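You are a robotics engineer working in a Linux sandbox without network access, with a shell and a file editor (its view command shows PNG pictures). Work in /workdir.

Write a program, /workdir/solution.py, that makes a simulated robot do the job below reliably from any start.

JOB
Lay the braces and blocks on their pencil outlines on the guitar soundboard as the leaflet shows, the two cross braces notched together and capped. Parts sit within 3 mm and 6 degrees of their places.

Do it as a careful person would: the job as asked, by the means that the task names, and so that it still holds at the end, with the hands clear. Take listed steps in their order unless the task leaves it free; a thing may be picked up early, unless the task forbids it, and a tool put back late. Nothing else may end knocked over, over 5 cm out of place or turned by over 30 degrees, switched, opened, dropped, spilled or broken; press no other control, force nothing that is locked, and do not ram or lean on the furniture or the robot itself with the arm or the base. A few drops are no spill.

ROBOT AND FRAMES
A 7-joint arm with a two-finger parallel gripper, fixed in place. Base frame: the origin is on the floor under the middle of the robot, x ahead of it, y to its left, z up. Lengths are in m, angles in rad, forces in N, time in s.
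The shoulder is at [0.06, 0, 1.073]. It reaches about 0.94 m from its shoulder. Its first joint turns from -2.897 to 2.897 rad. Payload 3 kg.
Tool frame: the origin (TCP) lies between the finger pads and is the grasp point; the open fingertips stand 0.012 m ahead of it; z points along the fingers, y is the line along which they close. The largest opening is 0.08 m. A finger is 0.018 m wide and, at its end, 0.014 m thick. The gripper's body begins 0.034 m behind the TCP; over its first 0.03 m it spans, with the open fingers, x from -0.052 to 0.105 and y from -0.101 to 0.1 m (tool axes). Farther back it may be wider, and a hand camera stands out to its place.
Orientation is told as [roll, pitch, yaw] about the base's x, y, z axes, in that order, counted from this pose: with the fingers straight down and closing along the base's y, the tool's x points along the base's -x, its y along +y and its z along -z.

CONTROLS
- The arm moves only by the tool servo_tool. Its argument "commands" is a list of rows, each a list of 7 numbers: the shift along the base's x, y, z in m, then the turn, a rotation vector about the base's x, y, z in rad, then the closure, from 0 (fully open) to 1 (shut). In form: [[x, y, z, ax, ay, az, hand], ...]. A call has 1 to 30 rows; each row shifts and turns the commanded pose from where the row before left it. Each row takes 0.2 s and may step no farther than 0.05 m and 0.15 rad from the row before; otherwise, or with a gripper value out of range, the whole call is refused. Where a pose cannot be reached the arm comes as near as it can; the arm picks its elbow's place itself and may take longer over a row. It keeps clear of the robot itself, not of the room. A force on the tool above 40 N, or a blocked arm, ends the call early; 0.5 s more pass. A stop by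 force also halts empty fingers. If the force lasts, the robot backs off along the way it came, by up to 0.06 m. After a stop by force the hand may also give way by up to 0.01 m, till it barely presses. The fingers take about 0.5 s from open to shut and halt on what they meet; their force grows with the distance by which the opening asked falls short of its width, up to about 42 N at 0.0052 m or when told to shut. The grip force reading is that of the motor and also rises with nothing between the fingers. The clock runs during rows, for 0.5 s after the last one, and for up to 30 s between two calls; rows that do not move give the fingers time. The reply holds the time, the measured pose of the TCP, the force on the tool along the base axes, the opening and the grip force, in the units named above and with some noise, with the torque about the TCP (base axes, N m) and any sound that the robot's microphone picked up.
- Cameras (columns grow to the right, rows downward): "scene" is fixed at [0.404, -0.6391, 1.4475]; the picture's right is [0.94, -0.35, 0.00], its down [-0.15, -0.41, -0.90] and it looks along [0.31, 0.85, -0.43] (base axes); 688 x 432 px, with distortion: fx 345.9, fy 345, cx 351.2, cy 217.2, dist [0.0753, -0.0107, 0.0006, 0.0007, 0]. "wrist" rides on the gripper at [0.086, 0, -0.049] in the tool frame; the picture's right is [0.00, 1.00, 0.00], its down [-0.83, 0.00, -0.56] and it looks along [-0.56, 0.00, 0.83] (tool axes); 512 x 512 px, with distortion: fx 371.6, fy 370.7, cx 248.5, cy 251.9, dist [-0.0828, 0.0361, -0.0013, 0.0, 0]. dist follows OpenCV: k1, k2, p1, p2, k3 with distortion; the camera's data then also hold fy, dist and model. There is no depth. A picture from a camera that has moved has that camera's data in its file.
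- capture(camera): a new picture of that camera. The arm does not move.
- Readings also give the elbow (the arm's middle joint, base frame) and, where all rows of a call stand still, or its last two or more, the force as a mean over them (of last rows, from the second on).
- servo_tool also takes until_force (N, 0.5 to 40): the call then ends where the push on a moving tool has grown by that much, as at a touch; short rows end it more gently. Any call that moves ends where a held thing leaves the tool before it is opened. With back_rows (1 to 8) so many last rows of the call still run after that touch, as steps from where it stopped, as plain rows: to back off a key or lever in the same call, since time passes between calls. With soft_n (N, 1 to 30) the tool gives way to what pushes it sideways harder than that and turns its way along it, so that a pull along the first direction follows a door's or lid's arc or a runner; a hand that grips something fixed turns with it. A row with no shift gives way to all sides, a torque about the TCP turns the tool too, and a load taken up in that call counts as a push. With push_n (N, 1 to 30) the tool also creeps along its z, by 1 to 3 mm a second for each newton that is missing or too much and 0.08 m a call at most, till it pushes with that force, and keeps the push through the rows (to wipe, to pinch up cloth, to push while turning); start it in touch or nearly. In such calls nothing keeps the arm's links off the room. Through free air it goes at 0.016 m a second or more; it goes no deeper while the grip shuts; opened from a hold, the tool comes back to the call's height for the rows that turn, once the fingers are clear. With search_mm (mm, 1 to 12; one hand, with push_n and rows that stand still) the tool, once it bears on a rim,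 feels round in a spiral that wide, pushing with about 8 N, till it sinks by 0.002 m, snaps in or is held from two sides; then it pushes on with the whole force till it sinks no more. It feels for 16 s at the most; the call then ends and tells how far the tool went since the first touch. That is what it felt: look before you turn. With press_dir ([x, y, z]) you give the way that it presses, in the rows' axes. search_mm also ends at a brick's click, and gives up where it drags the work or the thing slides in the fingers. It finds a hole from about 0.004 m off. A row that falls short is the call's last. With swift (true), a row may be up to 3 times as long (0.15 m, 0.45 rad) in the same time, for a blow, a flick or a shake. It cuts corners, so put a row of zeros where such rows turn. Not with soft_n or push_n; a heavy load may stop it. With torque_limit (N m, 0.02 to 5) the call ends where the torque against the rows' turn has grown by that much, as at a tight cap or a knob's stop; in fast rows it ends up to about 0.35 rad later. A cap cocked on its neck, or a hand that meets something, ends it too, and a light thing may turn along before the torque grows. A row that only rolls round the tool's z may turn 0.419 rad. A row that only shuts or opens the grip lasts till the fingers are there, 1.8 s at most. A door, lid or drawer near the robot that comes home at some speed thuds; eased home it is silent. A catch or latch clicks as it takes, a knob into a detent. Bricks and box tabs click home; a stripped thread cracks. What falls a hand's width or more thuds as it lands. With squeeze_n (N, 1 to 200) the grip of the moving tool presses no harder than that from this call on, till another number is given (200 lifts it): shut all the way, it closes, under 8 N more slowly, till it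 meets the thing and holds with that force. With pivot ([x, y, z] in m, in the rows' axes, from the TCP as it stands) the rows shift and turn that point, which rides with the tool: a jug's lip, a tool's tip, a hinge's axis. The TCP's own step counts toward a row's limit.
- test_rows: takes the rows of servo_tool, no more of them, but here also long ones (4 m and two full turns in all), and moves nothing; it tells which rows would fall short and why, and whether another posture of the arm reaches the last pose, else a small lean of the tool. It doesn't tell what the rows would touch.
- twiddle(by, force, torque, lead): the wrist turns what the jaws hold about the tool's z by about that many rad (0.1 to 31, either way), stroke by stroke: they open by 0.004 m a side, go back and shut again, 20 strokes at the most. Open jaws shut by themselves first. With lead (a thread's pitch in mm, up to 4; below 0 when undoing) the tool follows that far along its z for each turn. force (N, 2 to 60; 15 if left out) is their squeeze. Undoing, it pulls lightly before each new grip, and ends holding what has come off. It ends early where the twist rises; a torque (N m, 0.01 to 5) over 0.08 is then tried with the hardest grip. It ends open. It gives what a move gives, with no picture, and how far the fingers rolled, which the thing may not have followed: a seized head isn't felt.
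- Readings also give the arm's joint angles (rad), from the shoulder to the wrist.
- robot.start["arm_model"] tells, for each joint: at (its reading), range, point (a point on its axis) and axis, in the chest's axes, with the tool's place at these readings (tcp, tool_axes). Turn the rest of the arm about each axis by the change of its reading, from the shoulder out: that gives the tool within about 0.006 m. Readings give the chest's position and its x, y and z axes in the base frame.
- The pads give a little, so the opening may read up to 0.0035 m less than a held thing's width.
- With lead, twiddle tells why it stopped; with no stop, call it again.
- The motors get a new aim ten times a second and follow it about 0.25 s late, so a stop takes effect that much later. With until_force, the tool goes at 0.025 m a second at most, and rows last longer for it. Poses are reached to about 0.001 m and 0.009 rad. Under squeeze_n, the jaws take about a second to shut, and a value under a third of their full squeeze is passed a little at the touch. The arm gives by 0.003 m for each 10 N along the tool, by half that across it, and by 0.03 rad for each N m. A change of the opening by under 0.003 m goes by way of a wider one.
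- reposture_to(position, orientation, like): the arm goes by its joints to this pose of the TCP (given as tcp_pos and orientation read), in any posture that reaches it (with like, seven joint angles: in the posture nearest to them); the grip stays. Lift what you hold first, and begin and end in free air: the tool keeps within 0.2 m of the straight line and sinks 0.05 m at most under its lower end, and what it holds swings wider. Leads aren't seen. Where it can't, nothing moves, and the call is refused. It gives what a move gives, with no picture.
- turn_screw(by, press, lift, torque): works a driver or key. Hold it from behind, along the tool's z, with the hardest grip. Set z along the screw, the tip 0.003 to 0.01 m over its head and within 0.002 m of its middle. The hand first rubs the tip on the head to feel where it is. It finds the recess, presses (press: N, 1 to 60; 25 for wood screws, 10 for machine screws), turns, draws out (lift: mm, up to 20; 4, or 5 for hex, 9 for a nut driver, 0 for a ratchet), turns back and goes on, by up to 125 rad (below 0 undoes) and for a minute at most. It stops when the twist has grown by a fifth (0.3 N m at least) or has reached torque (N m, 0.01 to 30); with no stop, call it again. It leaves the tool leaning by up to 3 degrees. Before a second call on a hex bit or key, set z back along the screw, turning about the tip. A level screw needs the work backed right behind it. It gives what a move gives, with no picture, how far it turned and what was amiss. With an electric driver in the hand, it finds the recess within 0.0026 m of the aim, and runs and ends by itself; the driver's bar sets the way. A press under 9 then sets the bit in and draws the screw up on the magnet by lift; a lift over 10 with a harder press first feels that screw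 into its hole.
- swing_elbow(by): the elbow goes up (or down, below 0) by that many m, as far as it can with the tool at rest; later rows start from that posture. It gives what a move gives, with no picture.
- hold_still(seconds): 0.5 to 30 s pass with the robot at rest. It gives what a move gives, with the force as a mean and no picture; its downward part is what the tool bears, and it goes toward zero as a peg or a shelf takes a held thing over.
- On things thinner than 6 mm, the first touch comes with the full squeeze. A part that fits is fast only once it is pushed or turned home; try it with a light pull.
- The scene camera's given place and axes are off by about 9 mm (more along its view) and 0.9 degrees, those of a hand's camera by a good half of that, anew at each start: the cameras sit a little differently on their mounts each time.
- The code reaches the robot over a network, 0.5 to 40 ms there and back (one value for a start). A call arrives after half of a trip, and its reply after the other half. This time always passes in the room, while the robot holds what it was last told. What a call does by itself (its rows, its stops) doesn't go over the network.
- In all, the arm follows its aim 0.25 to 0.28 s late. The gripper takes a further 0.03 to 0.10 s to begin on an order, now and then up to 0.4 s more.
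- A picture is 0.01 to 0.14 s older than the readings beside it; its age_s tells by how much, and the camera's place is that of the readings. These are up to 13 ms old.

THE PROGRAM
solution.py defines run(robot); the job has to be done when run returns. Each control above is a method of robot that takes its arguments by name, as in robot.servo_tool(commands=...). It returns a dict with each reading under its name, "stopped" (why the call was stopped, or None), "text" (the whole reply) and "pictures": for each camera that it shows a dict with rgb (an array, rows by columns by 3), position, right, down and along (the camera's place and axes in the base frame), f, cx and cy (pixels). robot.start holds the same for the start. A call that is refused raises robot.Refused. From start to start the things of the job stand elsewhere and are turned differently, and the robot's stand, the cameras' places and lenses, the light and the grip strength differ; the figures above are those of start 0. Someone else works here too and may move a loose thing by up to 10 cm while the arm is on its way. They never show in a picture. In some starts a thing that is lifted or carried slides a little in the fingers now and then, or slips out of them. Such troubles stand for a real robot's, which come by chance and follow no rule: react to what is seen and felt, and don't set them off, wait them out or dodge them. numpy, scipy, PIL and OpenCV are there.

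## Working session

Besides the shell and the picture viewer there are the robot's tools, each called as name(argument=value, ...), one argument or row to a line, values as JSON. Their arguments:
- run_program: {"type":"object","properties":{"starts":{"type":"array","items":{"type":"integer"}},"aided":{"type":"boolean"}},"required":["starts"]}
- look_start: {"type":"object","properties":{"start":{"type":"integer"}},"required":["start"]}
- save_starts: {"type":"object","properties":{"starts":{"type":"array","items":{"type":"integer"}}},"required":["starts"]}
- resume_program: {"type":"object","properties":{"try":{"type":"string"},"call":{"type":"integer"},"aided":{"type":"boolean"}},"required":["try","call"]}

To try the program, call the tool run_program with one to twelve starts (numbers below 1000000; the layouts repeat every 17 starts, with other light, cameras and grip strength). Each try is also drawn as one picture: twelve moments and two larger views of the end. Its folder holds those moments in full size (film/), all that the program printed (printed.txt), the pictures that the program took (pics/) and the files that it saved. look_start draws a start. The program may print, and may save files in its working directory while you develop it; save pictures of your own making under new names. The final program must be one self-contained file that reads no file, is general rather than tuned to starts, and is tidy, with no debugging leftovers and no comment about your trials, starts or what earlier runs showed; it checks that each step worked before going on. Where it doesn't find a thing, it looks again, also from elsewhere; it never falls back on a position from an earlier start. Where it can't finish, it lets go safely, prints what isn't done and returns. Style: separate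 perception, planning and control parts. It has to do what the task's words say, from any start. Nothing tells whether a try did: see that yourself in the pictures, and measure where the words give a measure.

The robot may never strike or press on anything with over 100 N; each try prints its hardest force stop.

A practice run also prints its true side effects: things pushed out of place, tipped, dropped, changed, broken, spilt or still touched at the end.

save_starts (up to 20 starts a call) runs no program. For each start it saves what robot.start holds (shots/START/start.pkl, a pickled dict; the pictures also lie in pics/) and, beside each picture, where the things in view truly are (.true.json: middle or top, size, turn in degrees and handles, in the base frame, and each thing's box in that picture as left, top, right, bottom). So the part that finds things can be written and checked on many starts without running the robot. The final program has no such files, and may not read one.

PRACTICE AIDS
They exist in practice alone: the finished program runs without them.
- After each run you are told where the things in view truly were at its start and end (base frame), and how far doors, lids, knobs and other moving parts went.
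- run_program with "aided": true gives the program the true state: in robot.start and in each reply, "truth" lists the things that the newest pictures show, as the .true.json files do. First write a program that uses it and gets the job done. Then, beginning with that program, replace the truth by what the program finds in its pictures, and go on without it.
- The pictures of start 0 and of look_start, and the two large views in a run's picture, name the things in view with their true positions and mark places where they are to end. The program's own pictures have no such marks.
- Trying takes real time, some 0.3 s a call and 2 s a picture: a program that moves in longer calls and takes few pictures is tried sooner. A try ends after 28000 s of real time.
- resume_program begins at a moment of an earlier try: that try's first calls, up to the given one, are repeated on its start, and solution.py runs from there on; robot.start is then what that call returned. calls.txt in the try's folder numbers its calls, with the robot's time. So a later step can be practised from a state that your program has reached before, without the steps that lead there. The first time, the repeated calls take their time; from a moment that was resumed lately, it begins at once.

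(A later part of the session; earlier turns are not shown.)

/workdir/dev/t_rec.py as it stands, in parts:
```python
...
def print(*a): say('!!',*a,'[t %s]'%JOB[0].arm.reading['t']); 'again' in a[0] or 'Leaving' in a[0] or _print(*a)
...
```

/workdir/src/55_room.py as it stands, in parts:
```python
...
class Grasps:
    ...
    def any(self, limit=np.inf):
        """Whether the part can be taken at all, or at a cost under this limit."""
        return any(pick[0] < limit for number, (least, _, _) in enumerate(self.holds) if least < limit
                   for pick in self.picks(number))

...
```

```bash
cd /workdir; cat > dev/brief.sh <<'E'
#!/bin/bash
# the log without the uneventful places
python3 - "$@" <<'P'
import sys,re
for d in sys.argv[1:]:
    print('=====',d); blocks=[];cur=None
    for l in open(d+'/log.txt'):
        l=l.rstrip()
        if l.startswith('PLACE'):
            if cur is None or cur[0]!=l: cur=[l]; blocks.append(cur)
            continue
        if l.startswith('   feel') or l.startswith('  held'): continue
        if cur is None: cur=['START']; blocks.append(cur)
        l=re.sub(r'soundhole |cross |long |wide |upper bar','',l); l=re.sub(r' +',' ',l).replace('[ ','[').replace('Trying again: ','').replace('examined ','ex ')
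        l=re.sub(r' t [0-9.]+ pic',' pic',l); l=re.sub(r' \[t [0-9.]+\]','',l); l=l.replace('; the commanded pose is now the measured one','')
        cur.append(l)
    for b in blocks:
        if len(b)>4 or any('!!' in l for l in b): print('\n'.join(b))
P
E
chmod +x dev/brief.sh; dev/brief.sh runs/018_start34 runs/018_start38 | cut -c1-200
```

```text
===== runs/018_start34
PLACE 4 soundhole strip
 ex strip [-123.8 315.1 -1. ] yaw 178.8 tilt 0.0 fit 0.79 err [-0.4 -0.3 0.2] 0 pic 56
 take strip [-0. 0. 13.] lean 0/0 open 0.022 cost 0.2 to [-52. 90. 0.]
 TESTDROP at [-97. 230. 42.]
search_near ['strip [-93.7 225.2 -19.3] yaw -168.4 tilt 90.0']
!! test drop.
review changed []
 ex strip [-93.8 225.2 -19. ] yaw -168.8 tilt 90.0 fit 0.67 err [-0.6 0.4 0.2] 90 pic 71
 DRAG strip [-93.8 225.2 -19. ] yaw -168.8 tilt 90.0 -> strip [-183.8 225.2 -19. ] yaw -168.8 tilt 90.0
 ex strip [-173.3 225.5 -19. ] yaw -168.9 tilt 90.0 fit 0.61 err [0. 0.4 0.2] 90 pic 75
 take strip [-0. 8.5 3. ] lean 0/0 open 0.018 cost 0.2 to [-121. -382. -7.]
 ex strip [-117.8 -382.6 -7. ] yaw 90.0 tilt 90.0 fit 0.65 err [0.1 0.4 0.2] 90 pic 79
 take strip [0. 13. 4.2] lean 35/14 open 0.058 cost 7.6 to [-89. -413. -9.]
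 ex strip [-88.8 -414.3 -8.7] yaw -44.8 tilt 3.5 fit 0.81 err [-0. 0.5 0.5] 0 pic 83
 take strip [-2.1 0. 15.7] lean 11/10 open 0.022 cost 2.1 to [-52. 90. 0.]
 ex strip [-51.3 89.8 3. ] yaw -90.7 tilt 0.0 fit 0.68 err [0.2 0.7 0.2] 0 pic 87
PLACE 10 long tone bar
 ex tone bar [200.1 -346.7 -8.8] yaw 177.2 tilt 5.1 fit 0.73 err [-0.4 -0.5 0.4] 5 pic 125
 take tone bar [14.1 -0. 16.4] lean 15/20 open 0.018 cost 3.2 to [-17. -148. 0.]
 TESTDROP at [29. -184. 57.]
search_near ['tone bar [16.9 -175.5 5.6] yaw 139.0 tilt 0.1']
!! test drop.
review changed []
 ex tone bar [17.1 -175.5 6. ] yaw 139.0 tilt 0.0 fit 0.72 err [0.1 0.3 0.2] 0 pic 140
 take tone bar [-0. 0. 13.9] lean 0/0 open 0.018 cost 0.1 to [-17. -148. 0.]
 ex tone bar [-16.9 -148. 6. ] yaw 165.0 tilt 0.0 fit 0.57 err [-0.3 -0.3 0.2] 0 pic 144
PLACE 12 finger brace
 ex finger brace [42.2 -286.7 -7. ] yaw 179.8 tilt 0.0 fit 0.68 err [0.5 0.4 0.2] 0 pic 154
 take finger brace [-0. 0. 13.5] lean 0/0 open 0.018 cost 0.0 to [67. -18. 0.]
 TESTDROP at [69. -16. 50.]
search_near ['finger brace [69.3 -16.3 4.5] yaw 48.3 tilt 0.2']
!! test drop.
review changed []
 ex finger brace [69.3 -16.5 4.4] yaw 48.3 tilt 0.5 fit 0.72 err [-0.3 -0.4 -0.4] 0 pic 169
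 take finger brace [0. 0. 14.7] lean 1/0 open 0.018 cost 0.4 to [67. -18. 0.]
 ex finger brace [66.7 -18.3 5. ] yaw 47.3 tilt 0.0 fit 0.59 err [0.1 0.5 0.2] 0 pic 173
PLACE 15 neck block
 ex neck block [-128.8 -491.8 4. ] yaw 53.5 tilt 0.0 fit 0.55 err [-0.6 0.4 0.2] 0 pic 190
 take neck block [0. 0. 45.] lean 0/0 open 0.040 cost 0.2 to [0. 174. 0.]
 TESTDROP at [-130. -491. 81.]
search_near []
!! test drop.
review changed []
survey 16 parts
!! no neck block is in sight.
survey 16 parts
!! no neck block is in sight.
survey 16 parts
!! no neck block is in sight.
survey 16 parts
!! no neck block is in sight.
PLACE 16 tail block
 ex tail block [-178.5 -333.7 4. ] yaw -107.0 tilt 0.0 fit 0.51 err [0.6 0.1 0.2] 0 pic 295
 take tail block [0. 0. 45.] lean 0/0 open 0.028 cost 0.2 to [0. -195. 0.]
 ex tail block [0.3 -195.1 28. ] yaw -179.2 tilt 0.0 fit 0.45 err [0.1 0.6 0.2] 0 pic 299
review changed ['upper brace', 'tail block']
PLACE 16 tail block
 ex tail block [-0.3 -195. 28. ] yaw -179.0 tilt 0.0 fit 0.46 err [-0.5 0.2 0.2] 0 pic 311
!! Not laid: neck block
===== runs/018_start38
PLACE 0 wide flat brace
 ex flat brace [79.7 319.4 -1.5] yaw -177.7 tilt 0.0 fit 0.90 err [0.3 0.4 0.6] 0 pic 28
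 take flat brace [-0. 0. 13.] lean 0/0 open 0.023 cost 1.2 to [-0. 146. 0.]
 TESTDROP at [24. 197. 42.]
search_near ['flat brace [25. 226.4 -21.6] yaw -178.6 tilt 0.2']
!! test drop.
 ex flat brace [25.4 226.1 -21.5] yaw -178.4 tilt 0.0 fit 0.69 err [0.8 0.2 0.6] 0 pic 37
survey 17 parts
!! there is no way to hold the flat brace.
 ex flat brace [25.3 226.1 -21.5] yaw -178.3 tilt 0.0 fit 0.70 err [0.8 0.2 0.6] 0 pic 64
survey 17 parts
!! there is no way to hold the flat brace.
 ex flat brace [25.3 226. -21.5] yaw -178.4 tilt 0.0 fit 0.70 err [0.7 0.1 0.6] 0 pic 88
survey 17 parts
!! there is no way to hold the flat brace.
 ex flat brace [25.2 226. -21.5] yaw -178.4 tilt 0.0 fit 0.80 err [0.6 0.1 0.6] 0 pic 115
survey 17 parts
!! there is no way to hold the flat brace.
PLACE 1 bridge plate
 ex bridge plate [96.9 274.1 -2. ] yaw 2.5 tilt 0.0 fit 0.51 err [0.4 -0. 0.1] 0 pic 139
 take bridge plate [0. 0. 13.] lean 0/0 open 0.044 cost 0.2 to [-0. -54. 0.]
search_near ['bridge plate [97. 274.1 -1.9] yaw 2.0 tilt 0.2']
!! the part slipped out of the fingers.
 ex bridge plate [97. 274.3 -2. ] yaw 2.0 tilt 0.0 fit 0.58 err [0.5 0.2 0.1] 0 pic 148
 take bridge plate [0. 0. 13.] lean 0/0 open 0.044 cost 0.2 to [-0. -54. 0.]
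 ex bridge plate [0.5 -54.4 2. ] yaw -0.1 tilt 0.0 fit 0.66 err [0.3 -0.3 0.1] 0 pic 152
PLACE 10 long tone bar
 ex tone bar [58. -382.6 -6. ] yaw 179.9 tilt 0.0 fit 0.66 err None None pic 211
 take tone bar [-0. 0. 13.9] lean 0/0 open 0.018 cost 0.1 to [-17. -148. 0.]
 TESTDROP at [58. -383. 46.]
search_near ['tone bar [59.1 -383.1 -6.1] yaw 179.7 tilt 0.0']
!! test drop.
review changed []
 ex tone bar [58.7 -383.1 -6. ] yaw 179.6 tilt 0.0 fit 0.66 err None None pic 226
 take tone bar [-0. 0. 13.9] lean 0/0 open 0.018 cost 0.1 to [-17. -148. 0.]
 ex tone bar [-16.5 -147.6 5. ] yaw 164.6 tilt 0.5 fit 0.75 err [0.1 -0.4 -0.9] 0 pic 230
PLACE 11 finger brace
 ex finger brace [123. -286.4 -7. ] yaw 179.8 tilt 0.0 fit 0.74 err [0.3 0.4 0.1] 0 pic 233
 take finger brace [-0. 0. 13.5] lean 0/0 open 0.018 cost 0.0 to [98. -46. 0.]
 TESTDROP at [100. -46. 40.]
search_near ['finger brace [99.5 -45.6 4. ] yaw 47.6 tilt 0.1']
!! test drop.
review changed ['bridge plate', 'tone bar']
PLACE 13 finger brace
 ex finger brace [-37. -286.9 -7. ] yaw 179.7 tilt 0.0 fit 0.68 err [0.3 0.3 0.1] 0 pic 268
 take finger brace [-10. 0. 13.5] lean 0/0 open 0.018 cost 1.1 to [-67. -18. 0.]
 ex finger brace [-65.5 -18. 4.3] yaw 131.5 tilt 1.4 fit 0.72 err None None pic 272
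 take finger brace [0. -0. 14.7] lean 1/0 open 0.018 cost 0.7 to [-67. -18. 0.]
 ex finger brace [-66.8 -18.5 4.1] yaw 131.7 tilt 0.9 fit 0.80 err [0.1 -0.2 -0.8] 0 pic 276
PLACE 15 neck block
 ex neck block [-138. -391.3 16. ] yaw 150.5 tilt 0.0 fit 0.59 err None None pic 286
 take neck block [0. 0. 45.] lean 0/0 open 0.040 cost 0.1 to [0. 174. 0.]
 TESTDROP at [-134. -372. 90.]
search_near ['neck block [-133.2 -372.5 15.9] yaw 151.4 tilt 0.5']
!! test drop.
review changed ['bridge plate']
PLACE 16 tail block
 ex tail block [205.9 -316.5 4. ] yaw -0.1 tilt 0.0 fit 0.63 err [0.1 0.1 0.1] 0 pic 311
 take tail block [0. 0. 45.] lean 0/0 open 0.028 cost 0.1 to [-0. -195. 0.]
 ex tail block [0.3 -194.6 28. ] yaw -0.4 tilt 0.0 fit 0.46 err [-0.2 0.5 0.1] 0 pic 315
review changed []
!! Not laid: flat brace
```

```bash
cd /workdir && dev/brief.sh runs/018_start40 runs/018_start45 | cut -c1-180
```

```text
===== runs/018_start40
PLACE 3 soundhole strip
 ex strip [-62.5 337.7 -1. ] yaw 173.2 tilt 0.0 fit 0.75 err [-0.3 -0.4 -0.1] 0 pic 49
 take strip [-0. 0. 13.] lean 0/0 open 0.022 cost 0.2 to [52. 90. 0.]
!! the fingers didn't shut on the strip.
 ex strip [-62.4 337.7 -1. ] yaw 172.8 tilt 0.0 fit 0.74 err [-0.1 -0.3 -0.1] 0 pic 53
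 take strip [-0. 0. 13.] lean 0/0 open 0.022 cost 0.2 to [52. 90. 0.]
 TESTDROP at [-38. 284. 44.]
search_near ['strip [-18.9 240.9 -12.5] yaw -135.7 tilt 90.0']
!! test drop.
review changed []
 ex strip [-19.3 241.6 -11.9] yaw -136.0 tilt 80.9 fit 0.70 err [-0.1 0.5 -0.1] 103 pic 68
 take strip [-2.1 11.2 3. ] lean 12/10 open 0.018 cost 1.9 to [0. 324. -7.]
 ex strip [-0.9 323.6 -7. ] yaw -49.1 tilt 90.0 fit 0.66 err [0.3 -0.4 -0.1] 90 pic 72
 take strip [-0. 11.6 2.1] lean 30/19 open 0.058 cost 7.7 to [-118. -403. -2.]
 ex strip [-129.9 347.2 -1. ] yaw 173.2 tilt 0.0 fit 0.74 err [0.4 0.2 -0.1] 0 pic 76
 take strip [-0. 0. 13.] lean 0/0 open 0.022 cost 0.2 to [52. 90. 0.]
 ex strip [52.4 90.3 3. ] yaw -90.1 tilt 0.0 fit 0.73 err [0.4 0.1 -0.1] 0 pic 80
PLACE 5 lower cross brace
 ex lower brace [87.2 470.2 -16.5] yaw 164.1 tilt 0.0 fit 0.66 err [-0.4 0. -0.6] 0 pic 90
 take lower brace [0. 0. 18.1] lean 0/0 open 0.019 cost 0.9 to [21. -19. 0.]
!! the fingers met something over the lower brace.
 ex lower brace [87.4 470.1 -16.5] yaw 164.1 tilt 0.0 fit 0.67 err [-0.2 -0.1 -0.6] 0 pic 94
 take lower brace [0. 0. 18.1] lean 0/0 open 0.019 cost 0.9 to [21. -19. 0.]
!! the fingers met something over the lower brace.
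 ex lower brace [87.3 470.2 -16.5] yaw 164.1 tilt 0.0 fit 0.65 err [-0.3 0.1 -0.6] 0 pic 98
 take lower brace [0. 0. 18.1] lean 0/0 open 0.019 cost 0.9 to [21. -19. 0.]
!! the fingers met something over the lower brace.
 ex lower brace [87.3 470.3 -16.5] yaw 164.1 tilt 0.0 fit 0.61 err [-0.3 0.2 -0.6] 0 pic 102
 take lower brace [0. 0. 18.1] lean 0/0 open 0.019 cost 0.9 to [21. -19. 0.]
!! the fingers met something over the lower brace.
 ex lower brace [87.3 470.3 -16.5] yaw 164.1 tilt 0.0 fit 0.68 err [-0.3 0.1 -0.6] 0 pic 106
 take lower brace [0. 0. 18.1] lean 0/0 open 0.019 cost 0.9 to [21. -19. 0.]
!! the fingers met something over the lower brace.
 ex lower brace [87.2 470.3 -16.5] yaw 164.1 tilt 0.0 fit 0.68 err [-0.4 0.2 -0.6] 0 pic 110
 take lower brace [0. 0. 18.1] lean 0/0 open 0.019 cost 0.9 to [21. -19. 0.]
!! the fingers met something over the lower brace.
 ex lower brace [87.5 470.3 -16.5] yaw 164.1 tilt 0.0 fit 0.66 err [-0.1 0.1 -0.6] 0 pic 114
 take lower brace [0. 0. 18.1] lean 0/0 open 0.019 cost 0.9 to [21. -19. 0.]
!! the fingers met something over the lower brace.
 ex lower brace [87.5 470.3 -16.5] yaw 164.1 tilt 0.0 fit 0.66 err [-0.1 0.1 -0.6] 0 pic 118
 take lower brace [0. 0. 18.1] lean 0/0 open 0.019 cost 0.9 to [21. -19. 0.]
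!! the fingers met something over the lower brace.
 ex lower brace [87.5 470.4 -16.5] yaw 164.1 tilt 0.0 fit 0.63 err [-0.1 0.2 -0.6] 0 pic 122
 take lower brace [0. 0. 18.1] lean 0/0 open 0.019 cost 0.9 to [21. -19. 0.]
!! the fingers met something over the lower brace.
 ex lower brace [87.2 470.4 -16.5] yaw 164.1 tilt 0.0 fit 0.67 err [-0.4 0.2 -0.6] 0 pic 126
 take lower brace [0. 0. 18.1] lean 0/0 open 0.019 cost 0.9 to [21. -19. 0.]
!! the fingers met something over the lower brace.
 ex lower brace [87.2 470.3 -16.5] yaw 164.1 tilt 0.0 fit 0.66 err [-0.4 0.2 -0.6] 0 pic 130
 take lower brace [0. 0. 18.1] lean 0/0 open 0.019 cost 0.9 to [21. -19. 0.]
!! the fingers met something over the lower brace.
 ex lower brace [87.3 470.3 -16.5] yaw 164.1 tilt 0.0 fit 0.66 err [-0.3 0.1 -0.6] 0 pic 134
 take lower brace [0. 0. 18.1] lean 0/0 open 0.019 cost 0.9 to [21. -19. 0.]
!! the fingers met something over the lower brace.
 ex lower brace [87.2 470.4 -16.5] yaw 164.1 tilt 0.0 fit 0.67 err [-0.4 0.2 -0.6] 0 pic 138
 take lower brace [0. 0. 18.1] lean 0/0 open 0.019 cost 0.9 to [21. -19. 0.]
 ex lower brace [20.7 -18.6 7.5] yaw -42.2 tilt 0.0 fit 0.76 err [-0.3 0.2 0.4] 0 pic 142
PLACE 7 lap cap
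 poor fit 0.29 pic 152
search_near ['lap cap [-45.7 290.4 -1.8] yaw 170.2 tilt 0.0']
!! the lap cap isn't where it was seen.
 ex lap cap [-45.8 290.5 -1.5] yaw 169.7 tilt 0.0 fit 0.63 err [0.4 0.4 0.4] 0 pic 160
 take lap cap [-0. 0. 14.2] lean 0/0 open 0.019 cost 0.9 to [0. 0. 15.]
 ex lap cap [-0.1 0.1 17.5] yaw 138.0 tilt 0.0 fit 0.71 err [-0.2 0. 0.4] 0 pic 164
PLACE 11 finger brace
 ex finger brace [122.3 -286.6 -7. ] yaw 180.0 tilt 0.0 fit 0.68 err [0. 0.2 -0.1] 0 pic 188
 take finger brace [-0. 0. 13.5] lean 0/0 open 0.018 cost 0.0 to [98. -46. 0.]
 TESTDROP at [118. -238. 51.]
search_near ['finger brace [117.8 -238.2 -19.4] yaw -170.4 tilt 1.2']
!! test drop.
review changed ['lower brace']
PLACE 11 finger brace
 ex finger brace [118.2 -238.6 -19. ] yaw -171.6 tilt 0.0 fit 0.49 err [0.9 0.2 -0.1] 0 pic 206
survey 16 parts
!! there is no way to hold the finger brace.
 ex finger brace [117.8 -238.4 -19. ] yaw -171.2 tilt 0.0 fit 0.51 err [0.6 0.4 -0.1] 0 pic 233
survey 16 parts
!! there is no way to hold the finger brace.
 ex finger brace [117.7 -238.5 -19. ] yaw -171.2 tilt 0.0 fit 0.49 err [0.4 0.3 -0.1] 0 pic 257
survey 16 parts
!! there is no way to hold the finger brace.
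 ex finger brace [117.9 -238.4 -19. ] yaw -171.3 tilt 0.0 fit 0.50 err [0.6 0.4 -0.1] 0 pic 284
survey 16 parts
!! there is no way to hold the finger brace.
PLACE 12 finger brace
 ex finger brace [117.9 -238.4 -19. ] yaw -171.2 tilt 0.0 fit 0.47 err [0.7 0.4 -0.1] 0 pic 308
survey 16 parts
!! there is no way to hold the finger brace.
 ex finger brace [118.3 -238.5 -19. ] yaw -171.8 tilt 0.0 fit 0.44 err [1.1 0.3 -0.1] 0 pic 335
survey 16 parts
!! there is no way to hold the finger brace.
 ex finger brace [118.2 -238.5 -19. ] yaw -171.6 tilt 0.0 fit 0.47 err [0.9 0.3 -0.1] 0 pic 359
survey 16 parts
!! there is no way to hold the finger brace.
 ex finger brace [117.8 -238.3 -19. ] yaw -171.2 tilt 0.0 fit 0.53 err [0.6 0.5 -0.1] 0 pic 386
survey 16 parts
!! there is no way to hold the finger brace.
PLACE 16 tail block
survey 16 parts
!! no tail block is in sight.
survey 16 parts
!! no tail block is in sight.
survey 16 parts
!! no tail block is in sight.
survey 16 parts
!! no tail block is in sight.
review changed []
!! Not laid: finger brace, finger brace, tail block
===== runs/018_start45
PLACE 1 bridge plate
 ex bridge plate [65.5 271.1 -2. ] yaw -2.5 tilt 0.0 fit 0.67 err [0. 0.3 0.1] 0 pic 35
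 take bridge plate [0. 0. 13.] lean 0/0 open 0.044 cost 0.2 to [0. -54. 0.]
 TESTDROP at [11. 4. 46.]
search_near ['bridge plate [11.4 4.4 1.3] yaw -0.8 tilt 0.2']
!! test drop.
review changed []
 ex bridge plate [11.4 4.3 2. ] yaw -0.8 tilt 0.0 fit 0.58 err [0.1 0.2 0.1] 0 pic 50
 take bridge plate [0. 0. 13.] lean 0/0 open 0.044 cost 0.1 to [0. -54. 0.]
 ex bridge plate [0.3 -54.5 2. ] yaw -0.0 tilt 0.0 fit 0.74 err [-0.2 -0.2 0.1] 0 pic 54
PLACE 6 upper cross brace
 ex upper brace [-14.9 370.9 -4.5] yaw -2.6 tilt 0.0 fit 0.68 err [-0.4 0.2 0.6] 0 pic 85
 take upper brace [-0. 0. 18.1] lean 0/0 open 0.019 cost 0.8 to [-21. -19. 0.]
 ex upper brace [-21.1 -19. 6.4] yaw -138.0 tilt 1.0 fit 0.78 err [-0.4 -0.2 -0.5] 0 pic 89
 take upper brace [-0. 0. 19.3] lean 1/0 open 0.019 cost 0.9 to [-21. -19. 0.]
 ex upper brace [-20.6 -18.3 7.5] yaw -138.4 tilt 0.0 fit 0.70 err [-0.5 -0.4 0.6] 0 pic 93
PLACE 7 lap cap
 ex lap cap [-69.4 277.1 -1.5] yaw 177.5 tilt 0.0 fit 0.66 err [0.3 0.3 0.6] 0 pic 96
 take lap cap [-0. 0. 14.2] lean 0/0 open 0.019 cost 0.9 to [0. 0. 15.]
 TESTDROP at [-52. 210. 41.]
search_near ['lap cap [332.4 334.9 -10.7] yaw -165.1 tilt 25.4']
!! test drop.
review changed ['lower brace']
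PLACE 7 lap cap
 poor fit 0.01 pic 118
!! Leaving out a view: the arm makes no headway.
search_near []
!! the lap cap isn't where it was seen.
survey 16 parts
!! no lap cap is in sight.
survey 16 parts
!! no lap cap is in sight.
survey 16 parts
!! no lap cap is in sight.
survey 16 parts
!! no lap cap is in sight.
PLACE 12 finger brace
 ex finger brace [42.4 -286.7 -7. ] yaw 179.8 tilt 0.0 fit 0.67 err [-0.4 0.1 0.1] 0 pic 243
 take finger brace [-0. 0. 13.5] lean 0/0 open 0.018 cost 0.0 to [67. -18. 0.]
!! the finger brace has been moved.
 poor fit 0.00 pic 247
search_near ['finger brace [109.7 -309.7 -7.3] yaw -178.1 tilt 0.9', 'lap cap [-233.2 -383.5 0. ] yaw -148.0 tilt 90.1']
!! the finger brace isn't where it was seen.
 ex finger brace [-37.6 -286.8 -7. ] yaw 179.8 tilt 0.0 fit 0.60 err [0. 0.5 0.1] 0 pic 255
 take finger brace [-0. 0. 13.5] lean 0/0 open 0.018 cost 0.0 to [67. -18. 0.]
 ex finger brace [67.2 -18.2 5. ] yaw -133.4 tilt 0.0 fit 0.46 err [0.6 0.8 0.1] 0 pic 259
PLACE 15 neck block
 ex neck block [-90.4 -506. 4. ] yaw 159.0 tilt 0.0 fit 0.63 err [-0.5 0. 0.1] 0 pic 276
 take neck block [0. 0. 45.] lean 0/0 open 0.040 cost 0.1 to [0. 174. 0.]
 TESTDROP at [-20. 16. 87.]
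search_near []
!! test drop.
review changed ['upper brace', 'finger brace']
PLACE 15 neck block
survey 15 parts
!! no neck block is in sight.
survey 16 parts
 ex neck block [-21.3 16.2 42.9] yaw 174.8 tilt 0.0 fit 0.48 err [-0.4 -0.5 0. ] 0 pic 342
 take neck block [0. 0. 45.] lean 0/0 open 0.040 cost 0.2 to [0. 174. 0.]
 ex neck block [0.1 174.8 28. ] yaw 179.8 tilt 0.0 fit 0.47 err [-0.3 -0.1 0.1] 0 pic 346
PLACE 16 tail block
 ex tail block [137.9 -233.5 3.6] yaw 178.1 tilt 73.2 fit 0.66 err [-0.3 0.2 -0.3] 73 pic 349
 take tail block [0. 11. 45.] lean 23/43 open 0.068 cost 7.6 to [-88. -427. -11.]
 ex tail block [-87.9 -427.9 16. ] yaw 179.3 tilt 0.0 fit 0.58 err [0. 0.1 0.1] 0 pic 353
 take tail block [0. 0. 45.] lean 0/0 open 0.028 cost 0.0 to [0. -195. 0.]
 ex tail block [-0. -195. 28.] yaw -179.1 tilt 0.0 fit 0.49 err [-0.2 0.1 0.1] 0 pic 357
review changed []
!! Not laid: lap cap
```

```bash
cd /workdir && dev/brief.sh runs/018_start49 runs/018_start50 | cut -c1-180
```

```text
===== runs/018_start49
PLACE 2 short soundhole block
 ex short block [-183. 303.8 -19.5] yaw -166.6 tilt 0.0 fit 0.57 err [-0.4 -0.2 0.5] 0 pic 42
 take short block [-0. 0. 13.3] lean 0/0 open 0.019 cost 0.2 to [-0. 26. 0.]
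 TESTDROP at [-135. 231. 43.]
search_near ['short block [-116. 217.9 -20.2] yaw 177.2 tilt 0.6']
!! test drop.
review changed []
 ex short block [-115.7 218.4 -19.5] yaw 178.5 tilt 0.1 fit 0.33 err [-0.5 -0.1 0.5] 0 pic 57
survey 17 parts
!! there is no way to hold the short block.
 ex short block [-115.8 218.3 -19.5] yaw 178.6 tilt 0.1 fit 0.38 err [-0.5 -0.3 0.5] 0 pic 84
survey 17 parts
!! there is no way to hold the short block.
 ex short block [-115.6 218.3 -19.5] yaw 178.6 tilt 0.0 fit 0.37 err [-0.4 -0.1 0.5] 0 pic 108
survey 17 parts
!! there is no way to hold the short block.
 ex short block [-113.6 216.2 -22.8] yaw 164.8 tilt 19.8 fit 0.36 err [2.5 -0.2 -2.8] 0 pic 135
survey 17 parts
!! there is no way to hold the short block.
PLACE 5 lower cross brace
 ex lower brace [-38.8 479.5 -7.6] yaw -93.3 tilt 3.6 fit 0.75 err [-0.3 0.1 -0.6] 3 pic 173
 take lower brace [-0. 0. 18.1] lean 4/0 open 0.019 cost 0.8 to [21. -19. 0.]
 TESTDROP at [16. 52. 50.]
search_near ['lower brace [16.3 50.9 9.8] yaw -49.1 tilt 1.0']
!! test drop.
review changed []
 ex lower brace [16.3 51. 9.9] yaw -49.1 tilt 2.0 fit 0.78 err [0.2 0.5 -0.1] 1 pic 188
 take lower brace [0. 0. 18.1] lean 2/0 open 0.019 cost 0.9 to [21. -19. 0.]
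 ex lower brace [21.1 -18.8 7.5] yaw -42.1 tilt 0.0 fit 0.81 err [-0.2 0.4 0.5] 0 pic 192
PLACE 7 lap cap
 ex lap cap [-27.7 262.2 -1.5] yaw -179.6 tilt 0.0 fit 0.43 err [-0.1 -0. 0.5] 0 pic 202
 take lap cap [-0. 0. 14.2] lean 0/0 open 0.019 cost 0.8 to [-0. 0. 15.]
 TESTDROP at [-20. 195. 47.]
search_near ['lap cap [-26.8 220.2 -20.8] yaw -176.4 tilt 1.4']
!! test drop.
review changed []
 ex lap cap [-26.2 219.7 -21.5] yaw -175.7 tilt 0.0 fit 0.34 err [-0. -0. 0.5] 180 pic 217
survey 17 parts
!! there is no way to hold the lap cap.
 ex lap cap [-26.3 219.8 -21.5] yaw -175.3 tilt 0.0 fit 0.31 err [-0.2 -0.1 0.5] 180 pic 244
survey 16 parts
!! there is no way to hold the lap cap.
survey 17 parts
 poor fit 0.27 pic 292
search_near ['lap cap [323.9 495. -15.2] yaw 30.7 tilt 84.5']
!! the lap cap isn't where it was seen.
 poor fit 0.11 pic 300
!! Leaving out a view: the arm makes no headway.
search_near []
!! the lap cap isn't where it was seen.
survey 16 parts
!! no lap cap is in sight.
survey 17 parts
 poor fit 0.26 pic 352
search_near ['lap cap [75.2 620. -2.3] yaw 85.6 tilt 10.4']
!! the lap cap isn't where it was seen.
 poor fit 0.00 pic 360
search_near ['lap cap [98.5 343.3 8.7] yaw 56.4 tilt 24.7']
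!! the lap cap isn't where it was seen.
 poor fit 0.00 pic 368
search_near ['lap cap [183. 714. -11.4] yaw 92.1 tilt 2.2']
!! the lap cap isn't where it was seen.
PLACE 8 thick upper bar
 ex thick [58. -424.7 -4. ] yaw 179.9 tilt 0.0 fit 0.67 err [0.4 -0.2 -0. ] 0 pic 376
 take thick [-0. 0. 19.5] lean 0/0 open 0.022 cost 0.8 to [0. 123. 0.]
 TESTDROP at [13. 6. 59.]
search_near ['thick [15.7 3.3 21.6] yaw -174.3 tilt 7.8']
!! test drop.
review changed []
 ex thick [15.7 3.2 21.7] yaw -174.3 tilt 13.3 fit 0.69 err [-0.5 0.2 -0.3] 13 pic 391
 take thick [-0. 0. 21.9] lean 13/0 open 0.022 cost 1.7 to [0. 123. 0.]
 ex thick [-0.2 122.7 8. ] yaw -179.9 tilt 0.0 fit 0.71 err [-0.2 -0.5 -0. ] 0 pic 395
PLACE 10 long tone bar
!! Leaving out a view: the arm makes no headway.
 ex tone bar [58.2 -382.9 -6. ] yaw 179.9 tilt 0.0 fit 0.65 err [0.1 0.6 -0. ] 0 pic 404
 take tone bar [-0. 0. 13.9] lean 0/0 open 0.018 cost 0.1 to [-17. -148. 0.]
 ex tone bar [-17.5 -147.2 6. ] yaw 164.6 tilt 0.0 fit 0.55 err [0.1 0.2 -0. ] 0 pic 408
PLACE 15 neck block
 ex neck block [-36.9 -497.8 -10. ] yaw -145.6 tilt 90.0 fit 0.58 err [-0.3 0. -0. ] 90 pic 439
 take neck block [0. 3.1 28. ] lean 0/0 open 0.064 cost 0.4 to [122. -440. 2.]
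 TESTDROP at [114. -416. 54.]
search_near ['neck block [113.8 -412.7 2.4] yaw 1.1 tilt 89.6']
!! test drop.
review changed []
 ex neck block [113.5 -412.8 2. ] yaw -179.1 tilt 90.0 fit 0.49 err [0.4 -0.6 -0. ] 90 pic 454
 take neck block [0. 14. 45.] lean 53/37 open 0.064 cost 6.2 to [22. 405. -12.]
 ex neck block [21.7 404.9 16. ] yaw 179.9 tilt 0.0 fit 0.50 err [0.2 -0. -0. ] 180 pic 458
 take neck block [0. 0. 45.] lean 0/0 open 0.040 cost 0.2 to [-0. 174. 0.]
 ex neck block [-0.8 174. 28. ] yaw -180.0 tilt 0.0 fit 0.39 err [0.3 0.5 -0. ] 180 pic 462
PLACE 16 tail block
 ex tail block [-88.3 -381.1 16. ] yaw 178.7 tilt 0.0 fit 0.50 err [0. 0.5 -0. ] 0 pic 465
 take tail block [0. 0. 45.] lean 0/0 open 0.028 cost 0.0 to [0. -195. 0.]
 ex tail block [0.7 -194.8 28. ] yaw -179.6 tilt 0.0 fit 0.43 err [-0.4 0.3 -0. ] 0 pic 469
review changed []
!! Not laid: short block, lap cap
===== runs/018_start50
PLACE 2 short soundhole block
 ex short block [-156.3 278. -7.5] yaw 123.4 tilt 0.0 fit 0.71 err [-0.1 0.2 0.6] 0 pic 42
 take short block [0. 0. 13.3] lean 0/0 open 0.019 cost 0.1 to [0. 26. 0.]
 TESTDROP at [-82. 160. 43.]
search_near ['short block [-81.5 171. 3.1] yaw -160.3 tilt 90.1']
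!! test drop.
review changed []
 ex short block [-81.4 170.8 3.5] yaw -160.2 tilt 90.0 fit 0.74 err [-0.3 -0.1 0.6] 90 pic 57
 ex neck block [-147.3 -381.2 16. ] yaw 98.0 tilt 0.0 fit 0.64 err [0.1 0. 0.1] 0 pic 60
 take short block [-0. 10.7 4.5] lean 0/0 open 0.031 cost 4.5 to [-140. -403. 48.]
 ex short block [-135.8 -402.2 47.4] yaw 98.0 tilt 90.3 fit 0.70 err [-0.4 0.1 0.4] 90 pic 64
 take short block [-15.5 0. 12.5] lean 90/8 open 0.050 cost 1.0 to [123. -428. -9.]
!! the fingers didn't shut on the short block.
 poor fit 0.11 pic 68
search_near ['short block [-156.7 -330.6 -9.4] yaw -174.9 tilt 90.0']
!! the short block isn't where it was seen.
 ex short block [-157.1 -330.8 -8.5] yaw -174.9 tilt 90.0 fit 0.79 err [-0.6 -0.6 0.6] 90 pic 76
survey 17 parts
!! there is no way to hold the short block.
 ex short block [-157.1 -330.5 -8.5] yaw -174.6 tilt 90.0 fit 0.77 err [-0.6 -0.2 0.6] 90 pic 103
survey 17 parts
!! there is no way to hold the short block.
 ex short block [-156.9 -330.3 -8.5] yaw -174.6 tilt 90.0 fit 0.73 err [-0.4 -0.1 0.6] 90 pic 127
survey 17 parts
!! there is no way to hold the short block.
 ex short block [-156.9 -330.4 -8.5] yaw -174.9 tilt 90.0 fit 0.74 err [-0.4 -0.2 0.6] 90 pic 154
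survey 17 parts
!! there is no way to hold the short block.
PLACE 6 upper cross brace
 ex upper brace [106.3 371.3 -4.5] yaw 173.5 tilt 0.0 fit 0.67 err [-0.4 0.2 0.6] 0 pic 199
 take upper brace [-0. 0. 18.1] lean 0/0 open 0.019 cost 0.7 to [-21. -19. 0.]
 TESTDROP at [36. 158. 57.]
search_near ['upper brace [30.2 183.4 4.7] yaw -166.1 tilt 90.0']
!! test drop.
review changed []
 ex upper brace [30.1 183. 4.2] yaw -166.1 tilt 98.8 fit 0.71 err [0.2 0. 0.3] 97 pic 214
 ex neck block [-147.1 -381.3 16. ] yaw 98.2 tilt 0.0 fit 0.62 err [0.3 -0.1 0.1] 0 pic 217
 take upper brace [0. 10.7 7.5] lean 9/0 open 0.027 cost 1.1 to [-148. -373. 47.]
 ex upper brace [-143.3 -379.1 47.5] yaw 33.1 tilt 92.6 fit 0.76 err [0.1 0.1 0.6] 90 pic 221
 take upper brace [45. 0. 12.5] lean 93/8 open 0.050 cost 1.0 to [-29. 412. -9.]
 ex upper brace [-30.9 412.8 -4.5] yaw 0.1 tilt 0.0 fit 0.67 err [0.5 -0.1 0.6] 0 pic 225
 take upper brace [-0. 0. 18.1] lean 0/0 open 0.019 cost 0.8 to [-21. -19. 0.]
 ex upper brace [-20.9 -19.3 7.5] yaw -138.2 tilt 0.0 fit 0.70 err [-0.1 -0.2 0.6] 0 pic 229
PLACE 8 thick upper bar
 ex thick [-1.1 -503.5 -8.3] yaw 85.8 tilt 4.7 fit 0.77 err [0.2 -0.4 -0.3] 5 pic 239
 take thick [-0. 0. 19.5] lean 5/0 open 0.022 cost 1.0 to [0. 123. 0.]
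 TESTDROP at [-2. -304. 64.]
search_near ['thick [0.6 -299.5 0.2] yaw 130.6 tilt 90.0']
!! test drop.
review changed []
 ex thick [0.9 -299.3 0.6] yaw 130.6 tilt 87.8 fit 0.65 err [-0.6 -0.3 -0.4] 86 pic 254
 poor fit 0.06 pic 257
search_near ['neck block [-102.4 -353. 15.9] yaw 156.0 tilt 0.6']
!! the neck block isn't where it was seen.
 ex thick [0.7 -299.6 0.6] yaw 130.7 tilt 88.1 fit 0.61 err [-0.8 -0.5 -0.4] 86 pic 265
 ex neck block [-102.5 -353. 16. ] yaw 156.2 tilt 0.0 fit 0.53 err [-0. 0.1 0.1] 0 pic 268
 take thick [-2.1 13.6 8. ] lean 14/10 open 0.028 cost 2.4 to [-110. -350. 49.]
 ex thick [-102.4 -353.1 48.9] yaw 65.7 tilt 90.3 fit 0.80 err [0. 0.1 -0.1] 90 pic 272
 take thick [45. 0. 12.5] lean 90/8 open 0.050 cost 1.0 to [61. 413. -9.]
!! the thick has been moved.
 ex thick [-102.5 -353.4 49.1] yaw 65.7 tilt 90.4 fit 0.80 err [-0. -0.2 0.2] 90 pic 276
 take thick [45. 0. 12.5] lean 90/8 open 0.050 cost 1.0 to [61. 413. -9.]
!! the thick has been moved.
 ex thick [-102.4 -353.2 48.9] yaw 65.7 tilt 90.3 fit 0.81 err [0.1 -0. -0. ] 90 pic 280
 take thick [45. 0. 12.5] lean 90/8 open 0.050 cost 1.0 to [61. 413. -9.]
 ex thick [62.3 414.3 -4. ] yaw -179.6 tilt 0.0 fit 0.67 err [-0.3 0.3 0.1] 0 pic 284
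 take thick [-0. 0. 19.5] lean 0/0 open 0.022 cost 1.0 to [0. 123. 0.]
 ex thick [-0.2 122.8 8. ] yaw 179.4 tilt 0.0 fit 0.59 err [-0.2 -0.1 0.1] 0 pic 288
PLACE 10 long tone bar
 ex tone bar [217.2 -324. -12.8] yaw 108.3 tilt 3.7 fit 0.64 err [-0.3 -0.2 -0.7] 4 pic 298
 take tone bar [0. 0. 13.9] lean 4/0 open 0.018 cost 0.3 to [-17. -148. 0.]
 TESTDROP at [109. -242. 47.]
search_near ['tone bar [112.7 -244.9 1.2] yaw 46.9 tilt 4.2']
!! test drop.
review changed []
 ex tone bar [112.8 -244.8 1. ] yaw 46.8 tilt 5.3 fit 0.81 err [0.4 0.1 -0.9] 6 pic 313
 take tone bar [0. 0. 13.9] lean 5/0 open 0.018 cost 0.3 to [-17. -148. 0.]
 ex tone bar [-16.4 -148.1 4.9] yaw -15.3 tilt 0.6 fit 0.68 err [0.3 -0. -1. ] 0 pic 317
PLACE 14 finger brace
 ex finger brace [-117.7 -287. -7. ] yaw -0.3 tilt 0.0 fit 0.63 err [38.9 43.2 2.1] 90 pic 341
 ex neck block [-99.1 -354.5 16. ] yaw 156.5 tilt 0.0 fit 0.55 err [0.4 -0.3 0.1] 0 pic 344
 take neck block [0. 0. 45.] lean 0/0 open 0.040 cost 0.2 to [121. 413. -12.]
 ex finger brace [-117.6 -287.2 -7. ] yaw -0.3 tilt 0.0 fit 0.58 err [38.9 43. 2.1] 90 pic 348
 take finger brace [0. 0. 13.5] lean 0/0 open 0.018 cost 0.2 to [-98. -47. 0.]
 ex finger brace [-98. -46.1 5. ] yaw -48.2 tilt 0.0 fit 0.61 err [-31.2 -26.9 0.1] 0 pic 352
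PLACE 16 tail block
 ex tail block [-135.4 -482.8 4. ] yaw 76.6 tilt 0.0 fit 0.60 err [-0.1 0.5 0.1] 0 pic 362
 take tail block [0. 0. 45.] lean 0/0 open 0.028 cost 0.2 to [0. -195. 0.]
 ex tail block [-0.2 -194.3 28. ] yaw -179.7 tilt 0.0 fit 0.45 err [0.4 -0.2 0.1] 0 pic 366
review changed []
!! Not laid: short block
```

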